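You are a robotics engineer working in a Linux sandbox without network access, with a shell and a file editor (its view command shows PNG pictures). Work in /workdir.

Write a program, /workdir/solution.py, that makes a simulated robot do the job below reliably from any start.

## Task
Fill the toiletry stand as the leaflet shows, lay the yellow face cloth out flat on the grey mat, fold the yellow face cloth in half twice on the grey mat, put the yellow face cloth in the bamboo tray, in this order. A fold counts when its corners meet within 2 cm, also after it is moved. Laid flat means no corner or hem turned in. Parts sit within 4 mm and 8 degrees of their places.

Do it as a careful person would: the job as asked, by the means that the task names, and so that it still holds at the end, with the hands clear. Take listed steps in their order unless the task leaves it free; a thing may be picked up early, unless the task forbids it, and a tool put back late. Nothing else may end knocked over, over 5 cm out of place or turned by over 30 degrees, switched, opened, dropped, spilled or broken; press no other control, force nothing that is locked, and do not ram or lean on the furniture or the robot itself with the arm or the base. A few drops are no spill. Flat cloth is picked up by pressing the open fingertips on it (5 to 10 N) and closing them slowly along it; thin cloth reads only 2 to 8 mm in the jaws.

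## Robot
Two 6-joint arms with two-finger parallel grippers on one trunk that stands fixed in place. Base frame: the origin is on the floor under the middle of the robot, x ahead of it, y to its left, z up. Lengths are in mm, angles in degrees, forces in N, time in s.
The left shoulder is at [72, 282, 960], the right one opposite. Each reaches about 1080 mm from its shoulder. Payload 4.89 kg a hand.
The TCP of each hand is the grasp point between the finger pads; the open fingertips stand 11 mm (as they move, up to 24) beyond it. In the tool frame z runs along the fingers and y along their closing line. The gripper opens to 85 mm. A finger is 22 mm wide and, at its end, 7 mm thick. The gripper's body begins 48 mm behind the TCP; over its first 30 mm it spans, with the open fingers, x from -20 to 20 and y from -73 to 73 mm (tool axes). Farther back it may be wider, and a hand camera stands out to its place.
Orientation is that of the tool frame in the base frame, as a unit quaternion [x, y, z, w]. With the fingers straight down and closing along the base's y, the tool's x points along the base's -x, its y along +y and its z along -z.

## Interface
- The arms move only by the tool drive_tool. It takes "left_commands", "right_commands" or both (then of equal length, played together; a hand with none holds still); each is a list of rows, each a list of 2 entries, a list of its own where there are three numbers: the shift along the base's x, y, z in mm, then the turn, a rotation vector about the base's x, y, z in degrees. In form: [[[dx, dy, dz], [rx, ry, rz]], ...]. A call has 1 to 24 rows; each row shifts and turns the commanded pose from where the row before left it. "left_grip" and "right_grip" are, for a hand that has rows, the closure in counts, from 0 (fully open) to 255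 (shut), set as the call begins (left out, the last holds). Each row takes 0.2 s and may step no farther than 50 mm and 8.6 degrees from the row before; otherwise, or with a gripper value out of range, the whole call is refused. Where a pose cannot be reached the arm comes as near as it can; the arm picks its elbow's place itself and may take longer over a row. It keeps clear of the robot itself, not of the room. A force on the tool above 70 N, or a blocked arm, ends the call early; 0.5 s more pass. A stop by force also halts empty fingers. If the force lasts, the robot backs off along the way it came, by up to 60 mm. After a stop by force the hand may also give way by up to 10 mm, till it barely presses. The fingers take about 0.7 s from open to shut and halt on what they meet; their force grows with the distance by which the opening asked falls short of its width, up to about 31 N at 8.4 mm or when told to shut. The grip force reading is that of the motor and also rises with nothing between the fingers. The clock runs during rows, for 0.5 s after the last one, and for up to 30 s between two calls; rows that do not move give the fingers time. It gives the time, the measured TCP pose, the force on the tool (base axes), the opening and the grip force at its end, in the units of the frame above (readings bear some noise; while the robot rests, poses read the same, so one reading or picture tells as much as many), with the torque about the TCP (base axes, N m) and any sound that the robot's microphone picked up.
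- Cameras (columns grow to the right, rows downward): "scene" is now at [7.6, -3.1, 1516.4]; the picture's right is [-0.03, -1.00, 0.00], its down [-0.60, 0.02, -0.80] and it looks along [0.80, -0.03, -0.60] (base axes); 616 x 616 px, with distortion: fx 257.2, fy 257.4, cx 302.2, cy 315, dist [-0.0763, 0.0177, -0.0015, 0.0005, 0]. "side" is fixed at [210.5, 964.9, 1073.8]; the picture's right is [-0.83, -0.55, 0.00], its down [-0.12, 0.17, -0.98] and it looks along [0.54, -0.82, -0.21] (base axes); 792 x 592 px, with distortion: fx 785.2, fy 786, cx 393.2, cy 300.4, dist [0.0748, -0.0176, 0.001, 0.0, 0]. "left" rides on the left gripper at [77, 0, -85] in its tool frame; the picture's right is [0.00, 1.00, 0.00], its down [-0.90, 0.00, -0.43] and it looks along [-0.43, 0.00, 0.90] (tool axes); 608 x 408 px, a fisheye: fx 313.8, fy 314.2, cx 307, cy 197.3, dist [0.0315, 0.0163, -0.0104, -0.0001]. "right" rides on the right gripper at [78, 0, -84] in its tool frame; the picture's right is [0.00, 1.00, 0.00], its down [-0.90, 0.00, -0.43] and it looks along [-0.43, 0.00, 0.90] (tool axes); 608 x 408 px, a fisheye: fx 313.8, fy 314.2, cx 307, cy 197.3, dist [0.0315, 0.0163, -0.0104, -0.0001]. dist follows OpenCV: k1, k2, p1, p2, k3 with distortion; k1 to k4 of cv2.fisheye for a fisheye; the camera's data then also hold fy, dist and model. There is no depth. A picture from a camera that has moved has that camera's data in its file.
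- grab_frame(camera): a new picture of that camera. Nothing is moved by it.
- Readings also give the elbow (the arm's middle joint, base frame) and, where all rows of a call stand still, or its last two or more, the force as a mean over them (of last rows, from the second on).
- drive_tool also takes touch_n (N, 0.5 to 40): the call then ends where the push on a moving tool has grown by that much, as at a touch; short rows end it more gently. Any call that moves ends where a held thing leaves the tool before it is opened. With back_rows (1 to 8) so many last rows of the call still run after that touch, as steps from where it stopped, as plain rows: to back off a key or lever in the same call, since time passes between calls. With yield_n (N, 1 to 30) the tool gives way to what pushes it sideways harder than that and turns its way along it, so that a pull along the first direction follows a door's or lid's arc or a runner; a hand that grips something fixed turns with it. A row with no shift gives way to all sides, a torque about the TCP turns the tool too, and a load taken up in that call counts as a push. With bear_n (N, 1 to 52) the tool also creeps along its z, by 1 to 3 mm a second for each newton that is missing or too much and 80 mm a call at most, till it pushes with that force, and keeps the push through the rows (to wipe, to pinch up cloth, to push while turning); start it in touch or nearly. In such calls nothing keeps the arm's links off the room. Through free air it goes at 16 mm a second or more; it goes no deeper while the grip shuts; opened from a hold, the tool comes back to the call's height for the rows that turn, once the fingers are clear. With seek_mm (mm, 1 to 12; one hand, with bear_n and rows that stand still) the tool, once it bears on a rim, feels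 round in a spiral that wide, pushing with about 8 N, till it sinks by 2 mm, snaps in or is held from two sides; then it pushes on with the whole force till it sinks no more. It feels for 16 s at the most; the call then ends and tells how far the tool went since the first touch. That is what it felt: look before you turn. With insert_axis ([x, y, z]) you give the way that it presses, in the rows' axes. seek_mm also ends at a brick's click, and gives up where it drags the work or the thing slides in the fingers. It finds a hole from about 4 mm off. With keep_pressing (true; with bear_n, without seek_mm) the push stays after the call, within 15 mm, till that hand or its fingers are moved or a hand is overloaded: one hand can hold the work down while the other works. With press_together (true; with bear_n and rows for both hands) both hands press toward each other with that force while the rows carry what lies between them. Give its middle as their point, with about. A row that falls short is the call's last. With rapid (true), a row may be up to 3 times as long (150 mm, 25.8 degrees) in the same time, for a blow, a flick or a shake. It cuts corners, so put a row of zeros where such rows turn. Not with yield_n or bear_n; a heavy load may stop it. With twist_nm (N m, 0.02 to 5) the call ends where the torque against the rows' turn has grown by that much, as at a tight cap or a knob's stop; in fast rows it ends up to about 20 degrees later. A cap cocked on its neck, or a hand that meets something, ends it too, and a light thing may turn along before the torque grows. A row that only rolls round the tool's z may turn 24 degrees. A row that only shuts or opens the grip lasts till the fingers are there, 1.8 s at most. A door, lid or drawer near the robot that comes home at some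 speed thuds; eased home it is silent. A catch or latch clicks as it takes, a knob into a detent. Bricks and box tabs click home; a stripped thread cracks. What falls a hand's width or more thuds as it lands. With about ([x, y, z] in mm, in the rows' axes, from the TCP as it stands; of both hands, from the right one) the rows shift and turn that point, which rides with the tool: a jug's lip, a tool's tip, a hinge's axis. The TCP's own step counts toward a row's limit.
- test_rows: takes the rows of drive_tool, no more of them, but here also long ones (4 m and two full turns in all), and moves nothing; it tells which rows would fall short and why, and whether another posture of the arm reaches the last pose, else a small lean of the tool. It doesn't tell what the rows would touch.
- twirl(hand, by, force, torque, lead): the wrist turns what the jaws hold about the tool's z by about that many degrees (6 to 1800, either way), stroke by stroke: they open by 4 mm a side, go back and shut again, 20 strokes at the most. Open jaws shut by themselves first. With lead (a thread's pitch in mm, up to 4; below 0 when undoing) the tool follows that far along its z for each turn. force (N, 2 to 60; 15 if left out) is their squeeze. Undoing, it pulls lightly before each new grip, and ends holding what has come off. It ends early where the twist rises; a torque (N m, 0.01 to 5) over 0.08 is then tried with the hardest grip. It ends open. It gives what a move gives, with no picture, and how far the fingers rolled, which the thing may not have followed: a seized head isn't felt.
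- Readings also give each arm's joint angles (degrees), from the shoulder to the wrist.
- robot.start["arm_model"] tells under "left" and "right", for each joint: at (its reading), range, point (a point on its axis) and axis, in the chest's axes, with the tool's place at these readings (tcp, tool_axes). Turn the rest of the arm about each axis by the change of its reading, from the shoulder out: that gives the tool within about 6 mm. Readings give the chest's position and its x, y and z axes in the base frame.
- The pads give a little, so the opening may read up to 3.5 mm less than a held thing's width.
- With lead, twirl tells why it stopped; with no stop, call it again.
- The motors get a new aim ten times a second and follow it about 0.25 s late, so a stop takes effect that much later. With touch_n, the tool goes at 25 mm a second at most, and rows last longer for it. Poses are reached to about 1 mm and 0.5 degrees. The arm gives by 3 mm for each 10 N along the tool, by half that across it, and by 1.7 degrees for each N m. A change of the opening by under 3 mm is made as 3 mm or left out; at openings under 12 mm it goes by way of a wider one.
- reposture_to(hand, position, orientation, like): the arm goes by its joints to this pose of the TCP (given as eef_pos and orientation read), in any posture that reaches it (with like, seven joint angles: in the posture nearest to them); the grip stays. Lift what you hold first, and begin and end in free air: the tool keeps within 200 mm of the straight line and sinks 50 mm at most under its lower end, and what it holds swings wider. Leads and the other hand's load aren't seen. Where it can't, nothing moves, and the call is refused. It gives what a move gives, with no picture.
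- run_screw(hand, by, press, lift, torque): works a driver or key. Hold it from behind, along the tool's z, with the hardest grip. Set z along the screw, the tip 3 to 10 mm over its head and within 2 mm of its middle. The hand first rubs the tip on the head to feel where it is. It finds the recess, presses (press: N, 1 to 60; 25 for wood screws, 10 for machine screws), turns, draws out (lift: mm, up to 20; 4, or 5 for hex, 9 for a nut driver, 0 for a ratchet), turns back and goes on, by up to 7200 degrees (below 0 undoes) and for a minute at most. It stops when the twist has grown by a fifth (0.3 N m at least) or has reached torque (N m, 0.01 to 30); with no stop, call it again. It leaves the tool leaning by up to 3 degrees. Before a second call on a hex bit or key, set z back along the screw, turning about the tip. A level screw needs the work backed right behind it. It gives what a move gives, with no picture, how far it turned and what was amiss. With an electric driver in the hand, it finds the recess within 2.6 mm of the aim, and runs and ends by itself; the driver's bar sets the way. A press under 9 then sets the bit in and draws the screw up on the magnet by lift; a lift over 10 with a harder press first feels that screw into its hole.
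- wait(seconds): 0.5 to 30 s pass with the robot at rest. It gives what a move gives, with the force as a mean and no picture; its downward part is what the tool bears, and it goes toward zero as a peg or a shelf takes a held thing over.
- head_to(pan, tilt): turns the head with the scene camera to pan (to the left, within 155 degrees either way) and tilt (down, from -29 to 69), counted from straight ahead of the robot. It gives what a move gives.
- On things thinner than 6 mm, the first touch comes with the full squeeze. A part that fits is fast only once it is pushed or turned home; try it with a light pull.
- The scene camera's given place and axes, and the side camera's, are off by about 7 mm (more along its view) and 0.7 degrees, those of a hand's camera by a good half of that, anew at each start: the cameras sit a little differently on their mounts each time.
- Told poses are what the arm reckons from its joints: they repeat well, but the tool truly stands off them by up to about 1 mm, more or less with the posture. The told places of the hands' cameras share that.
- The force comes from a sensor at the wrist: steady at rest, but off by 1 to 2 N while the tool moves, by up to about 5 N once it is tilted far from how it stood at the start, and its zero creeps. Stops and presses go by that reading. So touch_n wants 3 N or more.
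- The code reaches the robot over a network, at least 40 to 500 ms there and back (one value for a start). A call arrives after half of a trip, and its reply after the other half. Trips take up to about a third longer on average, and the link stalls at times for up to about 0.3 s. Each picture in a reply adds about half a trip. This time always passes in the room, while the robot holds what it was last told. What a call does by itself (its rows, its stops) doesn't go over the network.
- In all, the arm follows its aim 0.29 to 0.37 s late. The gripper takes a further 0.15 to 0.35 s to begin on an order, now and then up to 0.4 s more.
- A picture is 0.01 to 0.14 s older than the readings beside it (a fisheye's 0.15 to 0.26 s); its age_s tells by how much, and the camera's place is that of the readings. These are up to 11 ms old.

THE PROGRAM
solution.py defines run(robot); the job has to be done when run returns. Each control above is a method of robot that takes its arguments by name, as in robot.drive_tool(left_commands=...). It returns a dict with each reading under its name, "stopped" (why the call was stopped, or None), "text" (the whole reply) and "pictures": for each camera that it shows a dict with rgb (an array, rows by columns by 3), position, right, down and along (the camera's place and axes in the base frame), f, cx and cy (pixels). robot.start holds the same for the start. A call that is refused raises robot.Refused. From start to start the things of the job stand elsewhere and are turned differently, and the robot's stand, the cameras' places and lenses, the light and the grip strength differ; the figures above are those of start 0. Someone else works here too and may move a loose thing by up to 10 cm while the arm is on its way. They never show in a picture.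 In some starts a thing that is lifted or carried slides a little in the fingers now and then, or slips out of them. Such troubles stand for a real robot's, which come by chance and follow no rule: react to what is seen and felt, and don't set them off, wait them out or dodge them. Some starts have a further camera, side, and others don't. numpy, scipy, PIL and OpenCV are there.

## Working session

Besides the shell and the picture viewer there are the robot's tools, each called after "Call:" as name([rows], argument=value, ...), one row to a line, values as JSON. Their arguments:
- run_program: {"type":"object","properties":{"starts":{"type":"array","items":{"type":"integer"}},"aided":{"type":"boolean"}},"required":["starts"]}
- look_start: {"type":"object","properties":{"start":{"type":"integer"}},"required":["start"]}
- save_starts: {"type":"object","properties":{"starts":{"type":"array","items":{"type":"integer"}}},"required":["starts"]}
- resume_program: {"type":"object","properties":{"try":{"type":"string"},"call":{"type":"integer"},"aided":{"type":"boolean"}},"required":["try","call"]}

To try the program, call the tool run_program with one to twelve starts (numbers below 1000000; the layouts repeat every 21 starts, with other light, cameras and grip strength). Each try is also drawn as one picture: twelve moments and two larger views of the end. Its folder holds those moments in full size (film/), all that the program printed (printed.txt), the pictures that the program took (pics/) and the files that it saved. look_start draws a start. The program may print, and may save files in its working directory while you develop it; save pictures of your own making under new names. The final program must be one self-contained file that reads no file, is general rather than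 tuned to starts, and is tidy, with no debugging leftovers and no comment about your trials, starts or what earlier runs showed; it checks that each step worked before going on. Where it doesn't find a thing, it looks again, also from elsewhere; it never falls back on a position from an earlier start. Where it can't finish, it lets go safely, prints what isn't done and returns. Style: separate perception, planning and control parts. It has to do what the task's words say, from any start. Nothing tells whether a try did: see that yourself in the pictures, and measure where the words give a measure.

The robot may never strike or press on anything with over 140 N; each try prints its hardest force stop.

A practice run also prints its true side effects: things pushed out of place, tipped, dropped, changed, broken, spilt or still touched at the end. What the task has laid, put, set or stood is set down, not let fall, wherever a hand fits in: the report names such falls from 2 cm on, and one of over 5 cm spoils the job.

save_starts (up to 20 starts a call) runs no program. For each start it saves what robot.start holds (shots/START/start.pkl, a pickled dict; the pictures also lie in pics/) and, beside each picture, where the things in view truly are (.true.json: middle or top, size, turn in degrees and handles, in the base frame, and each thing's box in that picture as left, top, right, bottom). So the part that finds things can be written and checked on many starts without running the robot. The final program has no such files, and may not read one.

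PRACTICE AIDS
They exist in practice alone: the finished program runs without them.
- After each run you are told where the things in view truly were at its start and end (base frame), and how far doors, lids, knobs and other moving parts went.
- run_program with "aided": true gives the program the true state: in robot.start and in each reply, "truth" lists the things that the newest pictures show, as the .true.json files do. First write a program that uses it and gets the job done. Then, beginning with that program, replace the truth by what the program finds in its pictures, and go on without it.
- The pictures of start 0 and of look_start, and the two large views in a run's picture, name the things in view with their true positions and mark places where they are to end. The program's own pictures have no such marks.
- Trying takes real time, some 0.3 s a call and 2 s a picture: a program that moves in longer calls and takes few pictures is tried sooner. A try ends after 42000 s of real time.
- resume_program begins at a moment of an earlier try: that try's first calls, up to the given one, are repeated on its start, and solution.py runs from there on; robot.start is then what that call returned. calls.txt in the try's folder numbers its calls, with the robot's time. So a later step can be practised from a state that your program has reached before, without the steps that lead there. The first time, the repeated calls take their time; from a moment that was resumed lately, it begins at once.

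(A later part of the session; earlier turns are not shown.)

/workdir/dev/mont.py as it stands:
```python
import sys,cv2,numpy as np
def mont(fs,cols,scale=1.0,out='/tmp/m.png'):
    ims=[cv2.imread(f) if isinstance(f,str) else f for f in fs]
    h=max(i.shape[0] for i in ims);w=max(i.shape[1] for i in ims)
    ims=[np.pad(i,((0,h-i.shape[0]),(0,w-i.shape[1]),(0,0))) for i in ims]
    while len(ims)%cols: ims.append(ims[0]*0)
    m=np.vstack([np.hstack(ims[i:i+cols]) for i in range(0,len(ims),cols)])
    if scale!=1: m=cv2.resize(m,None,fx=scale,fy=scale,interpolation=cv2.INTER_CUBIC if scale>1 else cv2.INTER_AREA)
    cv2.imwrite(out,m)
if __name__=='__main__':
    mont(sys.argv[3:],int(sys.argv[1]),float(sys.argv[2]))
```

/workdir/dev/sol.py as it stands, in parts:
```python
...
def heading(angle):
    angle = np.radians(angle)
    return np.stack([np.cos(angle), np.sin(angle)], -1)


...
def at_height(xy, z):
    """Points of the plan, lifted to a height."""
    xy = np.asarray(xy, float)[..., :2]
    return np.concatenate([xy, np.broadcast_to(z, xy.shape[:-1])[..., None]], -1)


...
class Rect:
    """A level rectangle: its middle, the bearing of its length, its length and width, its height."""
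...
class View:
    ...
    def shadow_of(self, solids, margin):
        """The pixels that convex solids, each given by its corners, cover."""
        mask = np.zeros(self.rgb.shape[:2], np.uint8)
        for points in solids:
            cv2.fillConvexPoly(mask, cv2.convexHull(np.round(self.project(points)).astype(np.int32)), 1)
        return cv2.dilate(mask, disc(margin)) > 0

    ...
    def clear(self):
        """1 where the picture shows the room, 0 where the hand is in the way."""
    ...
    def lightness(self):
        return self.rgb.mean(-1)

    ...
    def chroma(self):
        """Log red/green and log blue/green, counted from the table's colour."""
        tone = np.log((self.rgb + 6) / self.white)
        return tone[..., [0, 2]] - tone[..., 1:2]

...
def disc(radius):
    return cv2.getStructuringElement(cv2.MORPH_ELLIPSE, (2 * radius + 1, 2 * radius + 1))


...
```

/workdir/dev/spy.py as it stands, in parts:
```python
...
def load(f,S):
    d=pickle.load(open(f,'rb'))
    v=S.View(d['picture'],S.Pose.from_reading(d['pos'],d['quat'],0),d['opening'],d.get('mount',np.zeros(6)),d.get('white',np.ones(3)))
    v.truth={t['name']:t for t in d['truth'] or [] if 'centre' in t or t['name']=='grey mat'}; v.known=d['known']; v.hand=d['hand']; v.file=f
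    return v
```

Call:
run_program(starts=[0,1,2,9,12,15,17,20], aided=true)

```text
start 0: the program ran to its end; ended at 285 s after 162 calls; force stops 0; side effects: none; picture: runs/021_start0/film.png
truly, at the start (base frame, mm): toiletry stand middle [830.0, 246.0, 751.0], turned -95.0 degrees; footed soap dish middle [700.0, 412.0, 756.0], turned -83.0 degrees; shampoo bottle middle [920.0, 478.0, 782.0], turned 65.0 degrees; shower gel bottle middle [847.0, 354.0, 782.0], turned -103.0 degrees; lotion bottle middle [626.0, 459.0, 782.0], turned -79.0 degrees; tooth mug middle [962.0, 366.0, 777.0], turned 63.0 degrees; round guest soap middle [826.0, 516.0, 750.0], turned 36.0 degrees; yellow face cloth middle [991.0, -355.0, 758.0], its own corners [[1059.0, -271.0, 743.0], [1026.0, -414.0, 743.0], [986.0, -458.0, 743.0], [886.0, -264.0, 748.0]], 35% lying open; grey mat top [785.0, 0.0, 743.0], turned -90.0 degrees; bamboo tray top [736.0, -317.0, 746.0], turned -89.0 degrees; bamboo tray middle [736.0, -317.0, 753.0], turned -89.0 degrees
truly, at the end (base frame, mm): toiletry stand middle [834.0, 247.0, 751.0], turned -98.0 degrees; footed soap dish middle [721.0, 263.0, 762.0], turned -95.0 degrees; shampoo bottle middle [787.0, 253.0, 788.0], turned 48.0 degrees; shower gel bottle middle [839.0, 246.0, 788.0], turned -111.0 degrees; lotion bottle middle [892.0, 241.0, 788.0], turned -95.0 degrees; tooth mug middle [954.0, 233.0, 783.0], turned 58.0 degrees; round guest soap middle [721.0, 262.0, 782.0], turned 15.0 degrees; yellow face cloth middle [991.0, -355.0, 758.0], its own corners [[1059.0, -271.0, 743.0], [1026.0, -414.0, 743.0], [986.0, -458.0, 743.0], [886.0, -264.0, 748.0]], 35% lying open; grey mat top [785.0, 0.0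, 743.0], turned -90.0 degrees; bamboo tray top [736.0, -317.0, 746.0], turned -89.0 degrees; leaflet middle [1117.0, 232.0, 873.0], turned -89.0 degrees

start 1: the program ran to its end; ended at 278 s after 167 calls; force stops 0; side effects: none; picture: runs/021_start1/film.png
truly, at the start (base frame, mm): toiletry stand middle [757.0, 157.0, 751.0], turned -87.0 degrees; footed soap dish middle [707.0, 274.0, 756.0], turned 126.0 degrees; shampoo bottle middle [1044.0, 295.0, 782.0], turned 138.0 degrees; shower gel bottle middle [699.0, 401.0, 782.0], turned 0.0 degrees; lotion bottle middle [876.0, 294.0, 782.0], turned -134.0 degrees; tooth mug middle [790.0, 422.0, 777.0], turned -33.0 degrees; round guest soap middle [614.0, 294.0, 750.0], turned 41.0 degrees; yellow face cloth middle [980.0, -471.0, 758.0], its own corners [[1070.0, -406.0, 743.0], [1003.0, -538.0, 743.0], [949.0, -569.0, 743.0], [898.0, -352.0, 747.0]], 36% lying open; grey mat top [785.0, -100.0, 743.0], turned -90.0 degrees; bamboo tray top [731.0, -418.0, 746.0], turned -83.0 degrees; bamboo tray middle [731.0, -418.0, 753.0], turned -83.0 degrees
truly, at the end (base frame, mm): toiletry stand middle [772.0, 145.0, 751.0], turned -87.0 degrees; footed soap dish middle [658.0, 139.0, 762.0], turned 113.0 degrees; shampoo bottle middle [722.0, 141.0, 788.0], turned 122.0 degrees; shower gel bottle middle [778.0, 145.0, 788.0], turned -15.0 degrees; lotion bottle middle [832.0, 149.0, 788.0], turned -144.0 degrees; tooth mug middle [894.0, 152.0, 783.0], turned -50.0 degrees; round guest soap middle [658.0, 140.0, 782.0], turned 28.0 degrees; yellow face cloth middle [980.0, -471.0, 758.0], its own corners [[1070.0, -406.0, 743.0], [1003.0, -538.0, 743.0], [949.0, -569.0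, 743.0], [898.0, -352.0, 747.0]], 36% lying open; grey mat top [785.0, -100.0, 743.0], turned -90.0 degrees; bamboo tray top [731.0, -418.0, 746.0], turned -83.0 degrees; bamboo tray middle [731.0, -418.0, 753.0], turned -83.0 degrees

start 2: the program ran to its end; ended at 300 s after 162 calls; force stops 0; side effects: none; picture: runs/021_start2/film.png
truly, at the start (base frame, mm): toiletry stand middle [785.0, 250.0, 751.0], turned -90.0 degrees; footed soap dish middle [639.0, 353.0, 756.0], turned -101.0 degrees; shampoo bottle middle [831.0, 325.0, 782.0], turned -151.0 degrees; shower gel bottle middle [943.0, 424.0, 782.0], turned 72.0 degrees; lotion bottle middle [854.0, 404.0, 782.0], turned -142.0 degrees; tooth mug middle [939.0, 341.0, 777.0], turned 2.0 degrees; round guest soap middle [683.0, 554.0, 750.0], turned 155.0 degrees; yellow face cloth middle [991.0, -328.0, 760.0], its own corners [[1052.0, -236.0, 743.0], [1046.0, -376.0, 743.0], [1014.0, -432.0, 743.0], [871.0, -253.0, 748.0]], 36% lying open; grey mat top [785.0, 0.0, 743.0], turned -90.0 degrees; bamboo tray top [709.0, -328.0, 746.0], turned -90.0 degrees; bamboo tray middle [709.0, -328.0, 753.0], turned -90.0 degrees
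truly, at the end (base frame, mm): toiletry stand middle [788.0, 250.0, 751.0], turned -91.0 degrees; footed soap dish middle [674.0, 252.0, 762.0], turned -110.0 degrees; shampoo bottle middle [739.0, 250.0, 788.0], turned -155.0 degrees; shower gel bottle middle [794.0, 250.0, 788.0], turned 59.0 degrees; lotion bottle middle [848.0, 248.0, 788.0], turned -153.0 degrees; tooth mug middle [908.0, 246.0, 783.0], turned 1.0 degrees; round guest soap middle [674.0, 252.0, 782.0], turned 127.0 degrees; yellow face cloth middle [991.0, -328.0, 760.0], its own corners [[1052.0, -236.0, 743.0], [1046.0, -376.0, 743.0], [1014.0, -432.0, 743.0], [871.0, -253.0, 748.0]], 36% lying open; grey mat top [785.0, 0.0, 743.0], turned -90.0 degrees; bamboo tray top [709.0, -328.0, 746.0], turned -90.0 degrees; bamboo tray middle [709.0, -328.0, 753.0], turned -90.0 degrees

start 9: the program ran to its end; ended at 237 s after 161 calls; force stops 0; side effects: none; picture: runs/021_start9/film.png
truly, at the start (base frame, mm): toiletry stand middle [790.0, 154.0, 751.0], turned -95.0 degrees; footed soap dish middle [728.0, 443.0, 756.0], turned -119.0 degrees; shampoo bottle middle [641.0, 448.0, 782.0], turned -120.0 degrees; shower gel bottle middle [859.0, 279.0, 782.0], turned -11.0 degrees; lotion bottle middle [641.0, 253.0, 782.0], turned 53.0 degrees; tooth mug middle [933.0, 283.0, 777.0], turned -36.0 degrees; round guest soap middle [739.0, 309.0, 750.0], turned -74.0 degrees; yellow face cloth middle [1011.0, -400.0, 758.0], its own corners [[1074.0, -308.0, 743.0], [1048.0, -457.0, 744.0], [1012.0, -501.0, 743.0], [903.0, -314.0, 747.0]], 35% lying open; grey mat top [785.0, -100.0, 743.0], turned -90.0 degrees; bamboo tray top [699.0, -460.0, 746.0], turned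 -91.0 degrees; bamboo tray middle [699.0, -460.0, 753.0], turned -91.0 degrees
truly, at the end (base frame, mm): toiletry stand middle [791.0, 153.0, 751.0], turned -95.0 degrees; footed soap dish middle [677.0, 162.0, 762.0], turned -144.0 degrees; shampoo bottle middle [742.0, 156.0, 788.0], turned -144.0 degrees; shower gel bottle middle [796.0, 152.0, 788.0], turned -21.0 degrees; lotion bottle middle [849.0, 148.0, 788.0], turned 55.0 degrees; tooth mug middle [912.0, 141.0, 783.0], turned -41.0 degrees; round guest soap middle [678.0, 162.0, 782.0], turned -88.0 degrees; yellow face cloth middle [1011.0, -400.0, 758.0], its own corners [[1074.0, -308.0, 743.0], [1048.0, -457.0, 744.0], [1012.0, -501.0, 743.0], [903.0, -314.0, 747.0]], 35% lying open; grey mat top [785.0, -100.0, 743.0], turned -90.0 degrees; bamboo tray top [699.0, -460.0, 746.0], turned -91.0 degrees; bamboo tray middle [699.0, -460.0, 753.0], turned -91.0 degrees

start 12: the program ran to its end; ended at 263 s after 159 calls; force stops 0; side effects: none; picture: runs/021_start12/film.png
truly, at the start (base frame, mm): toiletry stand middle [844.0, 271.0, 751.0], turned -87.0 degrees; footed soap dish middle [622.0, 362.0, 756.0], turned -157.0 degrees; shampoo bottle middle [849.0, 511.0, 782.0], turned -83.0 degrees; shower gel bottle middle [719.0, 388.0, 782.0], turned 169.0 degrees; lotion bottle middle [787.0, 391.0, 782.0], turned -61.0 degrees; tooth mug middle [667.0, 462.0, 777.0], turned 98.0 degrees; round guest soap middle [874.0, 375.0, 750.0], turned -109.0 degrees; yellow face cloth middle [1027.0, -274.0, 758.0], its own corners [[1089.0, -184.0, 743.0], [1075.0, -328.0, 743.0], [1038.0, -378.0, 743.0], [910.0, -193.0, 748.0]], 36% lying open; grey mat top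 [785.0, 0.0, 743.0], turned -90.0 degrees; bamboo tray top [733.0, -352.0, 746.0], turned -93.0 degrees; bamboo tray middle [733.0, -352.0, 753.0], turned -93.0 degrees
truly, at the end (base frame, mm): toiletry stand middle [850.0, 269.0, 751.0], turned -88.0 degrees; footed soap dish middle [736.0, 265.0, 762.0], turned -164.0 degrees; shampoo bottle middle [802.0, 267.0, 788.0], turned -102.0 degrees; shower gel bottle middle [855.0, 269.0, 788.0], turned 161.0 degrees; lotion bottle middle [910.0, 272.0, 788.0], turned -69.0 degrees; tooth mug middle [970.0, 273.0, 783.0], turned 96.0 degrees; round guest soap middle [735.0, 265.0, 782.0], turned -118.0 degrees; yellow face cloth middle [1027.0, -274.0, 758.0], its own corners [[1089.0, -184.0, 743.0], [1075.0, -328.0, 743.0], [1038.0, -378.0, 743.0], [910.0, -193.0, 748.0]], 36% lying open; grey mat top [785.0, 0.0, 743.0], turned -90.0 degrees; bamboo tray top [733.0, -352.0, 746.0], turned -93.0 degrees; bamboo tray middle [733.0, -352.0, 753.0], turned -93.0 degrees; leaflet middle [1143.0, 105.0, 873.0], turned -91.0 degrees

start 15: the program ran to its end; ended at 215 s after 160 calls; force stops 0; side effects: none; picture: runs/021_start15/film.png
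truly, at the start (base frame, mm): toiletry stand middle [873.0, 244.0, 751.0], turned -90.0 degrees; footed soap dish middle [758.0, 502.0, 756.0], turned 142.0 degrees; shampoo bottle middle [910.0, 487.0, 782.0], turned 56.0 degrees; shower gel bottle middle [682.0, 381.0, 782.0], turned -19.0 degrees; lotion bottle middle [677.0, 554.0, 782.0], turned -95.0 degrees; tooth mug middle [906.0, 370.0, 777.0], turned 147.0 degrees; round guest soap middle [779.0, 353.0, 750.0], turned -93.0 degrees; yellow face cloth middle [1048.0, -373.0, 759.0], its own corners [[1128.0, -300.0, 743.0], [1085.0, -432.0, 743.0], [1044.0, -479.0, 743.0], [950.0, -271.0, 748.0]], 36% lying open; grey mat top [835.0, 0.0, 743.0], turned -90.0 degrees; bamboo tray top [767.0, -359.0, 746.0], turned -81.0 degrees; bamboo tray middle [767.0, -359.0, 753.0], turned -81.0 degrees
truly, at the end (base frame, mm): toiletry stand middle [873.0, 244.0, 751.0], turned -90.0 degrees; footed soap dish middle [759.0, 244.0, 762.0], turned 121.0 degrees; shampoo bottle middle [825.0, 244.0, 788.0], turned 39.0 degrees; shower gel bottle middle [879.0, 244.0, 788.0], turned -27.0 degrees; lotion bottle middle [932.0, 244.0, 788.0], turned -117.0 degrees; tooth mug middle [995.0, 244.0, 783.0], turned 140.0 degrees; round guest soap middle [759.0, 244.0, 782.0], turned -102.0 degrees; yellow face cloth middle [1048.0, -373.0, 759.0], its own corners [[1128.0, -300.0, 743.0], [1085.0, -432.0, 743.0], [1044.0, -479.0, 743.0], [950.0, -271.0, 748.0]], 36% lying open; grey mat top [835.0, 0.0, 743.0], turned -90.0 degrees; bamboo tray top [767.0, -359.0, 746.0], turned -81.0 degrees; leaflet middle [1167.0, 199.0, 873.0], turned -83.0 degrees

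start 17: the program ran to its end; ended at 235 s after 161 calls; force stops 0; side effects: none; picture: runs/021_start17/film.png
truly, at the start (base frame, mm): toiletry stand middle [813.0, 345.0, 751.0], turned -86.0 degrees; footed soap dish middle [761.0, 461.0, 756.0], turned -29.0 degrees; shampoo bottle middle [964.0, 541.0, 782.0], turned 26.0 degrees; shower gel bottle middle [642.0, 513.0, 782.0], turned 42.0 degrees; lotion bottle middle [874.0, 561.0, 782.0], turned -125.0 degrees; tooth mug middle [944.0, 459.0, 777.0], turned 31.0 degrees; round guest soap middle [700.0, 587.0, 750.0], turned 26.0 degrees; yellow face cloth middle [995.0, -182.0, 759.0], its own corners [[1064.0, -95.0, 743.0], [1036.0, -237.0, 743.0], [998.0, -285.0, 743.0], [892.0, -87.0, 748.0]], 35% lying open; grey mat top [785.0, 100.0, 743.0], turned -90.0 degrees; bamboo tray top [729.0, -253.0, 746.0], turned -89.0 degrees; bamboo tray middle [729.0, -253.0, 753.0], turned -89.0 degrees
truly, at the end (base frame, mm): toiletry stand middle [813.0, 346.0, 751.0], turned -86.0 degrees; footed soap dish middle [698.0, 338.0, 762.0], turned -39.0 degrees; shampoo bottle middle [765.0, 343.0, 788.0], turned 12.0 degrees; shower gel bottle middle [819.0, 346.0, 788.0], turned 27.0 degrees; lotion bottle middle [873.0, 350.0, 788.0], turned -140.0 degrees; tooth mug middle [934.0, 354.0, 783.0], turned 21.0 degrees; round guest soap middle [700.0, 338.0, 782.0], turned 5.0 degrees; yellow face cloth middle [995.0, -182.0, 759.0], its own corners [[1064.0, -95.0, 743.0], [1036.0, -237.0, 743.0], [998.0, -285.0, 743.0], [892.0, -87.0, 748.0]], 35% lying open; grey mat top [785.0, 100.0, 743.0], turned -90.0 degrees; bamboo tray top [729.0, -253.0, 746.0], turned -89.0 degrees

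start 20: the program ran to its end; ended at 254 s after 159 calls; force stops 0; side effects: none; picture: runs/021_start20/film.png
truly, at the start (base frame, mm): toiletry stand middle [804.0, 148.0, 751.0], turned -90.0 degrees; footed soap dish middle [974.0, 314.0, 756.0], turned -1.0 degrees; shampoo bottle middle [791.0, 327.0, 782.0], turned 156.0 degrees; shower gel bottle middle [907.0, 258.0, 782.0], turned -115.0 degrees; lotion bottle middle [848.0, 446.0, 782.0], turned -177.0 degrees; tooth mug middle [657.0, 257.0, 777.0], turned -37.0 degrees; round guest soap middle [671.0, 398.0, 750.0], turned 36.0 degrees; yellow face cloth middle [1030.0, -380.0, 758.0], its own corners [[1092.0, -291.0, 743.0], [1073.0, -434.0, 743.0], [1035.0, -485.0, 743.0], [912.0, -300.0, 748.0]], 34% lying open; grey mat top [785.0, -100.0, 743.0], turned -90.0 degrees; bamboo tray top [716.0, -413.0, 746.0], turned -97.0 degrees; bamboo tray middle [716.0, -413.0, 753.0], turned -97.0 degrees
truly, at the end (base frame, mm): toiletry stand middle [804.0, 148.0, 751.0], turned -90.0 degrees; footed soap dish middle [690.0, 148.0, 762.0], turned -14.0 degrees; shampoo bottle middle [756.0, 148.0, 788.0], turned 143.0 degrees; shower gel bottle middle [810.0, 148.0, 788.0], turned -125.0 degrees; lotion bottle middle [864.0, 148.0, 788.0], turned 167.0 degrees; tooth mug middle [926.0, 149.0, 783.0], turned -39.0 degrees; round guest soap middle [690.0, 147.0, 782.0], turned 15.0 degrees; yellow face cloth middle [1030.0, -380.0, 758.0], its own corners [[1092.0, -291.0, 743.0], [1073.0, -434.0, 743.0], [1035.0, -485.0, 743.0], [912.0, -300.0, 748.0]], 34% lying open; grey mat top [785.0, -100.0, 743.0], turned -90.0 degrees; bamboo tray top [716.0, -413.0, 746.0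], turned -97.0 degrees; bamboo tray middle [716.0, -413.0, 753.0], turned -97.0 degrees
```

```bash
cd /workdir; grep -h -E "calibrate|find_mat|white" runs/021_start*/log.txt | cut -c1-220; grep -A200 "===== mug" runs/021_start1/log.txt | grep -v look | head -42 | cut -c1-260
```

```text
   > find_mat Rect([782.2   3.7], 0.00, [342. 354.], 743.00)
   > calibrate (Rect([785.2   0.9], 0.19, [347.9 358.5], 742.31), {left:[-1.8  0.6 -1.5 -0.2  0.2 -0.6], right:[ 0.7  7.2  2.3 -0.1 -0.1 -0.3]}, 0.29) (1.4s)
white {'left': array([1.1, 1. , 0.8], dtype=float32), 'right': array([1. , 1. , 0.9], dtype=float32)}
   > find_mat Rect([777.2 -97.3], 0.00, [351. 360.], 743.00)
   > calibrate (Rect([784.5 -99.5], 0.02, [348.8 358.9], 741.94), {left:[-0.9  0.8  8.8 -0.4 -0.  -0.6], right:[ 4.4 -0.4 -1.6  0.  -0.  -0.4]}, 0.22) (1.3s)
white {'left': array([1. , 1. , 0.9], dtype=float32), 'right': array([1. , 1. , 0.9], dtype=float32)}
   > find_mat Rect([783.1  -1.5], 0.00, [354. 363.], 743.00)
   > calibrate (Rect([783.5   1.3], 0.21, [347.6 357.7], 742.60), {left:[ 1.9 -2.2  9.9 -0.1  0.  -0.4], right:[-1.1  0.5 -0.2 -0.1  0.2 -0.5]}, 0.37) (1.7s)
white {'left': array([1.1, 1. , 0.8], dtype=float32), 'right': array([1.1, 1. , 0.9], dtype=float32)}
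   > find_mat Rect([830.5  -3.2], 0.00, [339. 351.], 743.00)
   > calibrate (Rect([834.   -0.3], -0.00, [348.  358.2], 742.54), {left:[ 1.7  3.1 -4.6  0.1  0.2  0.2], right:[ 2.7  3.2  3.7  0.1 -0.1 -0.4]}, 0.23) (1.0s)
white {'left': array([1.1, 1. , 0.8], dtype=float32), 'right': array([1. , 1. , 0.9], dtype=float32)}
   > find_mat Rect([788.5  98.8], 0.00, [345. 351.], 743.00)
   > calibrate (Rect([785.8 100.4], 0.04, [348.6 358.4], 743.94), {left:[ 0.4 -0.9 -3.8  0.1  0.1  0. ], right:[ 3.   5.  -4.4  0.6  0.1 -0.2]}, 0.20) (1.0s)
white {'left': array([1.1, 1. , 0.8], dtype=float32), 'right': array([1.1, 1. , 0.8], dtype=float32)}
   > find_mat Rect([786.5   0.1], 0.00, [342. 354.], 743.00)
   > calibrate (Rect([786.3   0.5], 0.03, [349.1 358.9], 742.81), {left:[ 1.2  0.7 -0.7  0.   0.1 -0.1], right:[4.  1.  0.5 0.2 0.3 0.3]}, 0.18) (1.1s)
white {'left': array([1.1, 1. , 0.8], dtype=float32), 'right': array([1.1, 1. , 0.8], dtype=float32)}
   > find_mat Rect([ 783.1 -100.8], 0.00, [345. 357.], 743.00)
   > calibrate (Rect([785.3 -99.9], 0.07, [349.7 359.7], 741.38), {left:[ 0.3 -0.4 -3.4 -0.4  0.3  0.2], right:[-3.3  0.6  2.2 -0.2  0.4  0.5]}, 0.27) (1.2s)
white {'left': array([1. , 1. , 0.9], dtype=float32), 'right': array([1. , 1. , 0.8], dtype=float32)}
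   > find_mat Rect([779.7 -98.6], 0.00, [351. 357.], 743.00)
   > calibrate (Rect([785.1 -99.5], -0.01, [347.6 357.7], 743.76), {left:[ 1.4  2.  10.8 -0.2 -0.2 -0.7], right:[-3.9  2.4 -4.2 -0.   0.3 -0.3]}, 0.20) (1.0s)
white {'left': array([1. , 1. , 0.9], dtype=float32), 'right': array([1.1, 1. , 0.9], dtype=float32)}
===== mug
[40] run t=78 L[790.6 421.6 908.6] y0 l[0 0] F[0 0 0] w85.2 g0
[42] run t=80 L[789.9 422.  859.2] y0 l[0 0] F[0 0 0] w77.1 g0
[44] run t=84 L[789.7 421.9 799.1] y0 l[0 0] F[0 0 0] w77.1 g0 touch_n=8
[46] run t=86 L[789.5 422.2 799. ] y0 l[0 0] F[0 0 0] w50.7 g34
[47] run t=89 L[789.8 422.2 908.5] y0 l[0 0] F[ 0  0 -2] w50.7 g34
      T tooth mug [791.0, 422.0, 887.0] tilt 1
[49] run t=92 L[878.9 162.9 908.5] y-17 l[0 0] F[ 0  0 -1] w50.7 g34
      T tooth mug [880.0, 162.0, 887.0] tilt 1
[51] run t=94 L[878.8 163.9 864.7] y-17 l[0 0] F[ 0  0 -1] w50.7 g33
      T tooth mug [880.0, 164.0, 843.0] tilt 0
[53] run t=95 L[878.9 162.7 828.9] y-18 l[0 0] F[ 0  0 -1] w50.7 g33
      T tooth mug [880.0, 163.0, 808.0] tilt 0
[54] run t=96 L[879.2 164.2 828.8] y-17 l[0 0] F[ 0 -1 -1] w50.7 g34
[55] run t=98 L[878.9 162.9 829.2] y-17 l[0 0] F[ 0  0 -1] w50.7 g34
target [878.8 163.4 804.8]
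[57] run t=99 L[878.7 162.9 820. ] y-17 l[0 0] F[-1  0  0] w50.7 g34 touch_n=5 STOP stopped in row 5 (left hand): the force on the tool changed by as much as was asked; the commanded pose now li
      T tooth mug [880.0, 163.0, 799.0] tilt 0
[58] run t=104 L[878.9 162.1 804.8] y-17 l[0 0] F[0 0 1] w50.7 g34 seek_mm=4 bear_n=8 STOP stopped in row 3 (left hand): it sank and bears again, or is held from two sides; the commanded pose is now th TEXT t: 104.1 | left_eef_pos: [878.9, 162.1, 804.8] | left
      T tooth mug [880.0, 162.0, 784.0] tilt 0
[59] run t=106 L[878.9 162.1 804.7] y-17 l[0 0] F[0 0 0] w65.1 g0
[60] run t=108 L[878.6 162.2 935. ] y-17 l[0 0] F[0 0 0] w65.1 g0
===== lotion bottle
[62] run t=110 L[876.2 293.7 899. ] y-9 l[0 0] F[0 0 0] w85.2 g0
[64] run t=112 L[876.4 293.7 850. ] y-9 l[0 0] F[0 0 0] w56.1 g0
[66] run t=116 L[875.7 293.9 789.2] y-9 l[0 0] F[0 0 0] w56.1 g0 touch_n=8
[68] run t=117 L[875.8 294.  789.4] y-9 l[0 0] F[0 0 0] w29.7 g34
[69] run t=120 L[875.7 294.  899.7] y-9 l[0 0] F[ 0  0 -1] w29.7 g34
      T lotion bottle [876.0, 294.0, 893.0] tilt 0
[71] run t=122 L[817.5 159.2 899.4] y-19 l[0 0] F[ 0  0 -1] w29.7 g34
      T lotion bottle [818.0, 159.0, 892.0] tilt 1
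[73] run t=124 L[818.3 158.9 855.3] y-19 l[0 0] F[0 0 0] w29.7 g34
      T lotion bottle [819.0, 159.0, 849.0] tilt 0
[75] run t=125 L[817.4 158.8 819.9] y-19 l[0 0] F[0 0 0] w29.7 g34
      T lotion bottle [818.0, 159.0, 813.0] tilt 0
[76] run t=127 L[818.6 159.1 819.5] y-19 l[0 0] F[0 0 0] w29.7 g33
[77] run t=128 L[817.5 158.7 819.6] y-19 l[0 0] F[0 0 0] w29.7 g34
target [817.9 159.1 795.5]
[79] run t=130 L[817.7 159.3 795.3] y-19 l[0 0] F[0 0 1] w29.7 g34 touch_n=5 STOP stopped in row 9 (left hand): the force on the tool changed by as much as was asked; the commanded pose now li
      T lotion bottle [818.0, 159.0, 788.0] tilt 0
[80] run t=132 L[817.7 159.3 795.3] y-19 l[0 0] F[0 0 0] w44.4 g0
[81] run t=134 L[817.5 159.  925.4] y-19 l[0 0] F[0 0 0] w44.4 g0
```

```bash
cd /workdir; for s in 0 1 2 9 12 15 17 20; do echo "S$s" $(grep -E "=====|seek_mm|T toiletry" runs/021_start$s/log.txt | sed -E 's/===== (...).*/| \1/; s/.*run t=([0-9]+) L(\[[^]]*\]).*seek_mm.*hand\): (.{12}).*/seek:\3/; s/ *T toiletry stand \[([0-9]+).0, ([0-9]+).0.*/ST(\1,\2)/'); done; grep -B8 -A4 -m1 "T toiletry" runs/021_start1/log.txt | grep -v look | cut -c1-200; grep -h -E "seek_mm" runs/021_start1/log.txt | head -1 | cut -c300-; grep -h -E "w0\.|left the tool|SOUND" runs/021_start*/log.txt | cut -c1-200 | head; grep -h -A30 "t=.*touch_n=8" runs/021_start*/log.txt | grep -E "T .*tilt ([3-9]|[1-9][0-9])" | head
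```

```text
S0 | mug [58] run t=120 L[951.1 235.8 803.6] y-11 l[ 8 -2] F[-1 -5 8] w49.9 g30 seek_mm=4 bear_n=8 TEXT t: 120.3 | left_eef_pos: [951.1, 235.8, 803.6] | left_orientation: [0.096, 0.993, -0.008, 0.073] | left_ft_force: [-0.6, -5.1, 7.7] | left_mean force: [0.0, -0.49, 6.94] | left_ft_torque: [0.08, 0.0, 0.03] | left_grip_width: 49.9 | left_gripper_force: 29.7 | left_joint angles: [2.8, 65.8, 0.0, 39.8, 113.9, 88.6, -8 ST(832,248) | lot [78] run t=167 L[891.5 241.2 795.7] y-13 l[0 0] F[ 1 -2 7] w29.5 g31 seek_mm=4 bear_n=8 TEXT t: 167.3 | left_eef_pos: [891.5, 241.2, 795.7] | left_orientation: [0.114, 0.993, 0.0, 0.002] | left_ft_force: [0.6, -2.4, 7.4] | left_mean force: [-0.4, -0.81, 7.22] | left_ft_torque: [0.01, -0.01, 0.0] | left_grip_width: 29.5 | left_gripper_force: 30.7 | left_joint angles: [3.0, 60.5, 0.0, 49.2, 109.9, 89.9, -10. | sho | sha | soa | soa
S1 | mug seek:it sank and | lot | sho | sha [121] run t=202 L[717.6 144.8 798.4] y-23 l[23 -9] F[ 8 0 11] w30.0 g34 seek_mm=4 bear_n=8 TEXT t: 201.8 | left_eef_pos: [717.6, 144.8, 798.4] | left_orientation: [0.192, 0.958, -0.039, 0.211] | left_ft_force: [7.8, -0.4, 10.8] | left_mean force: [0.2, 0.28, 5.91] | left_ft_torque: [0.0, 0.02, 0.05] | left_grip_width: 30.0 | left_gripper_force: 33.7 | left_joint angles: [10.2, 39.2, 0.0, 103.6, 167.1, 85.1, - ST(771,148) | soa [143] run t=247 L[657.6 138.6 785. ] y-25 l[0 0] F[ 2 -2 7] w56.4 g33 seek_mm=4 bear_n=8 TEXT t: 247.1 | left_eef_pos: [657.6, 138.6, 785.0] | left_orientation: [0.214, 0.977, -0.002, 0.002] | left_ft_force: [1.5, -2.2, 7.1] | left_mean force: [-0.02, -0.18, 6.92] | left_ft_torque: [0.06, 0.11, 0.02] | left_grip_width: 56.4 | left_gripper_force: 33.0 | left_joint angles: [13.4, 37.8, 0.0, 95.5, 133.7, 89.8, ST(772,145) | soa
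S2 | mug [58] run t=133 L[908.7 246.3 801.6] y-12 l[0 0] F[1 0 7] w49.5 g26 seek_mm=4 bear_n=8 TEXT t: 132.8 | left_eef_pos: [908.7, 246.3, 801.6] | left_orientation: [0.101, 0.995, 0.002, 0.002] | left_ft_force: [1.4, -0.1, 7.4] | left_mean force: [-0.2, 0.5, 6.94] | left_ft_torque: [-0.06, 0.01, 0.0] | left_grip_width: 49.5 | left_gripper_force: 25.8 | left_joint angles: [2.7, 63.0, 0.0, 43.2, 106.4, 90.1, -8.9 ST(788,250) | lot | sho | sha | soa | soa
S9 | mug seek:it sank and | lot [78] run t=134 L[849. 149.1 820.1] y-20 l[0 0] F[ 0 -4 8] w28.8 g22 seek_mm=4 bear_n=8 TEXT t: 134.3 | left_eef_pos: [849.0, 149.1, 820.1] | left_orientation: [0.172, 0.985, -0.002, 0.002] | left_ft_force: [-0.1, -4.0, 7.9] | left_mean force: [0.04, -0.61, 7.47] | left_ft_torque: [-0.13, 0.11, 0.0] | left_grip_width: 28.8 | left_gripper_force: 22.3 | left_joint angles: [9.6, 56.5, 0.0, 53.5, 110.1, 89.7, | sho | sha | soa seek:it sank and | soa
S12 | mug [57] run t=122 L[969.5 272.4 796.8] y-9 l[ 8 -1] F[3 1 7] w49.2 g20 seek_mm=4 bear_n=8 TEXT t: 121.9 | left_eef_pos: [969.5, 272.4, 796.8] | left_orientation: [0.074, 0.995, -0.004, 0.074] | left_ft_force: [2.8, 0.7, 6.7] | left_mean force: [-0.07, 0.06, 6.19] | left_ft_torque: [0.17, -0.02, -0.06] | left_grip_width: 49.2 | left_gripper_force: 20.5 | left_joint angles: [0.6, 68.7, 0.0, 35.1, 112.2, 89.0, ST(850,270) | lot | sho | sha | soa | soa
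S15 | mug | lot | sho | sha | soa | soa
S17 | mug seek:it sank and | lot | sho | sha | soa | soa
S20 | mug | lot | sho | sha | soa | soa
[117] run t=182 L[707.6 154.4 821.3] y-22 l[22 -9] F[ 1 -1  0] w30.0 g34
      T shampoo bottle [711.0, 153.0, 812.0] tilt 0
[118] run t=184 L[707.7 154.4 821.6] y-22 l[22 -9] F[ 1 -1  0] w30.0 g33
target [707.6 154.5 797.9]
[120] run t=185 L[707.5 154.3 812.9] y-22 l[22 -9] F[ 1  0 -1] w30.0 g34 touch_n=5 STOP stopped in row 5 (left hand): the force on the tool changed by as much as was asked; the commanded pose now li
      T shampoo bottle [711.0, 153.0, 803.0] tilt 0
[121] run t=202 L[717.6 144.8 798.4] y-23 l[23 -9] F[ 8  0 11] w30.0 g34 seek_mm=4 bear_n=8 TEXT t: 201.8 | left_eef_pos: [717.6, 144.8, 798.4] | left_orientation: [0.192, 0.958, -0.039, 0.211] | left
      T toiletry stand [771.0, 148.0, 751.0] tilt 0
      T shampoo bottle [721.0, 144.0, 789.0] tilt 1
      T shower gel bottle [777.0, 149.0, 788.0] tilt 0
      T lotion bottle [831.0, 153.0, 788.0] tilt 0
      T tooth mug [893.0, 158.0, 783.0] tilt 0
 | left_ft_force: [-0.3, -0.2, 0.7] | left_mean force: [-2.01, 0.09, 4.93] | left_ft_torque: [0.0, 0.01, 0.0] | left_grip_width: 50.7 | left_gripper_force: 33.9 | left_joint angles: [8.6, 61.6, 0.0, 45.5, 107.1, 90.3, -8.6] | 
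```

```bash
cd /workdir/dev; python3 - <<'E'
import glob,cv2,sol as S,spy,numpy as np
from mont import mont
fs=sorted(glob.glob('/workdir/runs/021_start0/v*.pkl'))[17:]
print(len(fs)); ims=[]
for k in (0,1,4,5):
    g=fs[k*8:k*8+8]
    for i in (0,2,3,5,6,7):
        v=spy.load(g[i],S); ims.append(v.picture['rgb'][60:,140:470,::-1])
mont(ims,6,.74)
E
```

```text
48
```

View /tmp/m.png

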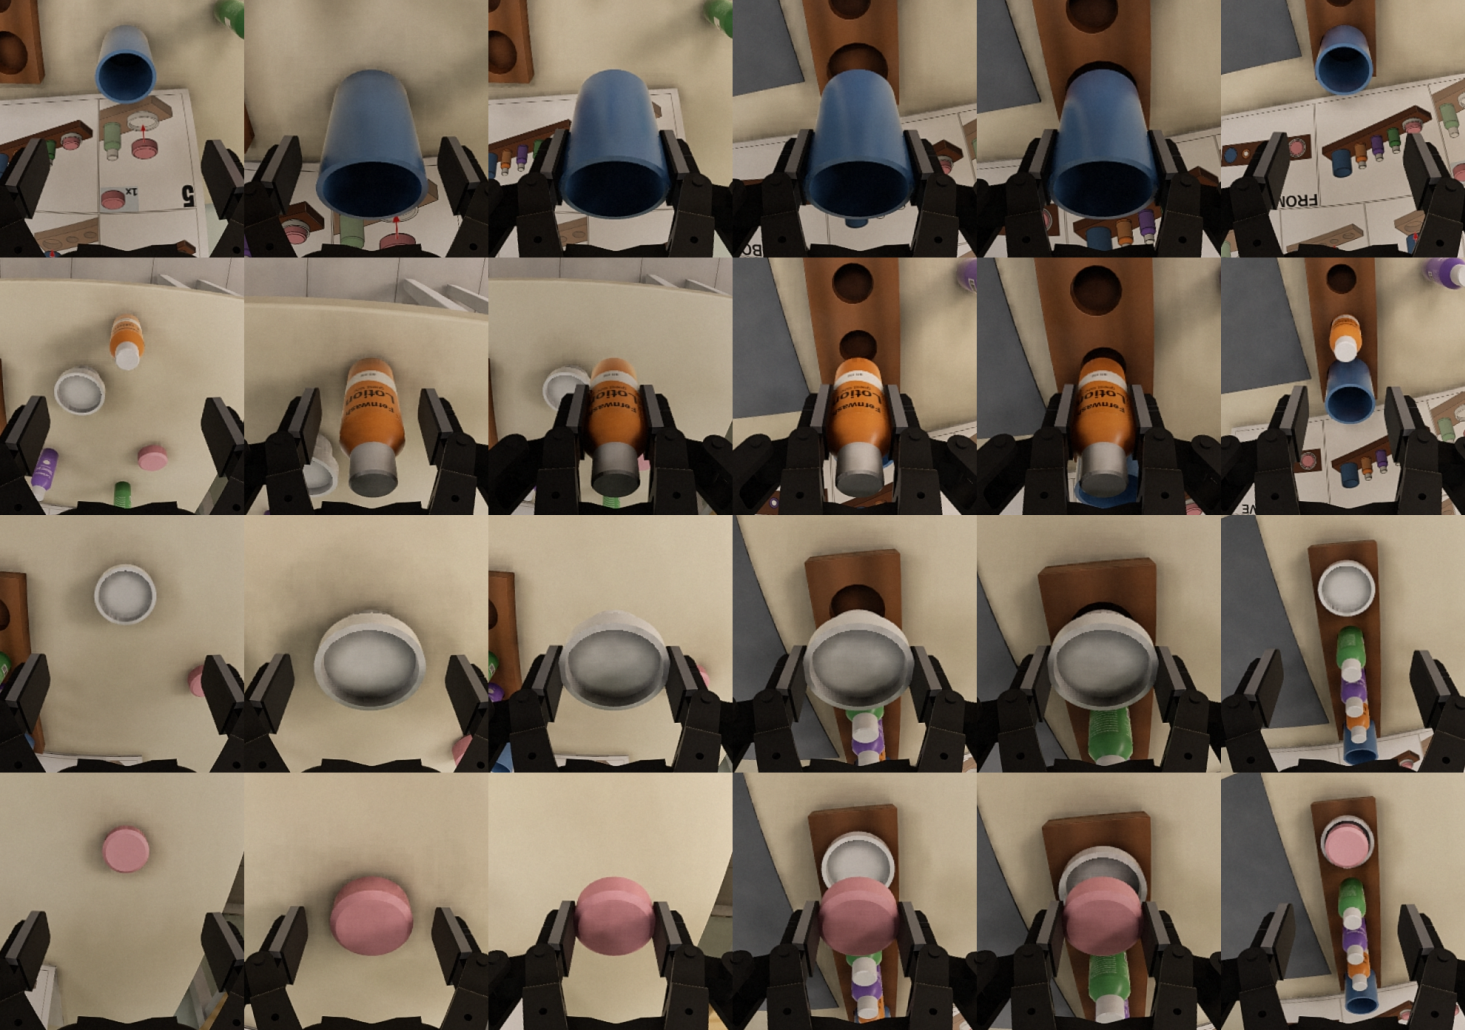

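```bash
cd /workdir; sed -n '/===== lotion/,/===== shower/p' runs/021_start9/log.txt | grep -v look | cut -c1-110; for s in 0 1 2 9 12 15 17 20; do echo S$s $(grep -E "^\[" runs/021_start$s/log.txt | grep -oE " g[0-9]{2}" | sort | uniq -c | sort -rn | head -1) $(grep -oE "tilt [0-9]+" runs/021_start$s/log.txt | cut -d' ' -f2 | sort -n | tail -3); done
```

```text
===== lotion bottle
[60] run t=100 L[640.8 253.1 899.9] y-16 l[0 0] F[0 0 0] w84.8 g0
[62] run t=101 L[641.1 253.4 849.5] y-16 l[0 0] F[0 0 0] w56.0 g0
[64] run t=104 L[641.4 252.1 789.1] y-16 l[0 0] F[0 0 0] w56.0 g0 touch_n=8
[66] run t=106 L[641.3 252.1 789. ] y-16 l[0 0] F[0 0 0] w29.6 g23
[67] run t=108 L[641.1 253.3 899.7] y-16 l[0 0] F[ 0  0 -1] w28.8 g23
      T lotion bottle [640.0, 253.0, 868.0] tilt 1
[69] run t=111 L[850.  148.3 899.3] y-19 l[0 0] F[ 0  0 -1] w28.8 g23
      T lotion bottle [849.0, 148.0, 868.0] tilt 1
[71] run t=112 L[850.1 149.3 855.4] y-19 l[0 0] F[0 0 0] w28.8 g23
      T lotion bottle [850.0, 149.0, 824.0] tilt 1
[73] run t=114 L[849.3 148.7 820.6] y-19 l[0 0] F[1 0 1] w28.8 g22
      T lotion bottle [849.0, 149.0, 789.0] tilt 1
[74] run t=115 L[850.2 148.5 820.5] y-19 l[0 0] F[-1  0  4] w28.8 g22
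[75] run t=116 L[849.9 148.6 820.5] y-19 l[0 0] F[ 2 -1  6] w28.8 g23
target [849.8 148.8 795.5]
[77] run t=117 L[850.2 148.6 820.2] y-19 l[0 0] F[0 0 1] w28.8 g23 touch_n=5 STOP stopped in row 3 (left hand)
[78] run t=134 L[849.  149.1 820.1] y-20 l[0 0] F[ 0 -4  8] w28.8 g22 seek_mm=4 bear_n=8 TEXT t: 134.3 | left_
[79] run t=136 L[848.8 149.1 820.1] y-20 l[0 0] F[0 0 0] w44.0 g0
[80] run t=138 L[849.  150.4 945.2] y-19 l[0 0] F[0 0 0] w44.0 g0
===== shower gel bottle
S0 29 g31 1 1 1
S1 41 g34 1 1 1
S2 37 g28 1 1 1
S9 22 g23 1 1 1
S12 35 g24 1 1 1
S15 27 g44 1 1 1
S17 28 g25 1 1 1
S20 19 g43 1 1 1
```

```bash
cd /workdir/dev; cat > names.py <<'E'
import sol as S, numpy as np
NAMES={S.MUG:'tooth mug',S.LOTION:'lotion bottle',S.SHOWER_GEL:'shower gel bottle',S.SHAMPOO:'shampoo bottle',S.DISH:'footed soap dish',S.SOAP:'round guest soap'}
E
python3 - <<'E'
import glob,cv2,sol as S,spy,numpy as np
from names import *
from collections import defaultdict
D=defaultdict(list)
for f in sorted(glob.glob('/workdir/runs/021_start*/v*.pkl')):
    if not any(k in f for k in('seen','done','held','survey')): continue
    v=spy.load(f,S); ref=np.percentile(v.lightness,85)
    def add(name,m):
        m=m&(v.clear>0)
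        if m.sum()>50:
            q=np.c_[v.chroma[m],np.log(v.lightness[m]/ref+.01)]; D[name].append(q[np.random.randint(0,len(q),200)])
    allm=np.zeros(v.clear.shape,bool)
    for p,n in NAMES.items():
        if n not in v.truth: continue
        c=np.array(v.truth[n]['centre'])-[0,0,p.height/2]
        pts=np.concatenate([S.at_height(c[:2]+S.heading(np.arange(0,360,20))*r,c[2]+h) for h,r in p.profile])
        m=v.shadow_of([pts],0); allm|=v.shadow_of([pts,pts+[0,0,17]],6)
        add(p.name,cv2.erode(m.astype(np.uint8),S.disc(2))>0)
    for n,sz in (('toiletry stand',[300,60]),('grey mat',[330,330]),('bamboo tray',[180,180])):
        if n in v.truth and v.hand==('right' if 'tray' in n else 'left'):
            t=v.truth[n]; c=t.get('centre') or t['top']; R=S.Rect(np.array(c[:2]),t['yaw']+90,np.array(sz),0)
            add(n,v.shadow_of([S.at_height(R.corners,762 if 'stand' in n else 745)],0)&~allm)
    if v.hand=='left' and 'toiletry stand' in v.truth:
        y=v.truth['toiletry stand']['centre'][1]
        add('table',v.shadow_of([S.at_height(S.Rect(np.array([800,y+190]),0,np.array([380,240]),0).corners,740)],0)&~allm)
np.set_printoptions(precision=2)
for k,q in D.items():
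    q=np.concatenate(q); P=np.percentile(q,[3,20,50,80,97],axis=0).T; print(f'{k[:10]:10}',*P)
E
```

```text
mug        [-0.62 -0.49 -0.28 -0.04  0.46] [-0.51  0.15  0.37  0.53  0.63] [-2.89 -1.7  -0.97 -0.53 -0.07]
lotion bot [-0.04  0.02  0.37  0.48  0.57] [-0.87 -0.7  -0.37  0.09  0.46] [-1.42 -0.76 -0.44 -0.13  0.14]
shower gel [-0.05 -0.01  0.22  0.3   0.47] [-0.35  0.14  0.52  0.72  0.87] [-1.56 -0.86 -0.5  -0.14  0.15]
shampoo bo [-0.59 -0.51 -0.34 -0.04  0.38] [-0.61 -0.44 -0.34 -0.    0.14] [-1.66 -1.03 -0.68 -0.29  0.13]
soap dish  [-0.06 -0.05 -0.04 -0.02  0.28] [-0.29  0.09  0.12  0.13  0.17] [-1.13 -0.3  -0.07  0.05  0.15]
soap       [0.16 0.2  0.24 0.31 0.38] [0.06 0.14 0.17 0.18 0.2 ] [-0.82 -0.4  -0.11 -0.04  0.03]
toiletry s [0.3  0.35 0.38 0.43 0.59] [-0.49 -0.4  -0.33 -0.26 -0.15] [-2.5  -1.52 -1.06 -0.86 -0.67]
grey mat   [-0.11 -0.09 -0.08 -0.07 -0.  ] [0.04 0.15 0.16 0.18 0.19] [-0.89 -0.69 -0.6  -0.5  -0.34]
table      [-0.02 -0.01 -0.    0.    0.01] [-0.04 -0.01  0.01  0.03  0.05] [-0.25 -0.1  -0.03  0.01  0.07]
bamboo tra [0.1  0.13 0.16 0.18 0.24] [-0.52 -0.39 -0.33 -0.29 -0.26] [-1.06 -0.48 -0.32 -0.21 -0.14]
```

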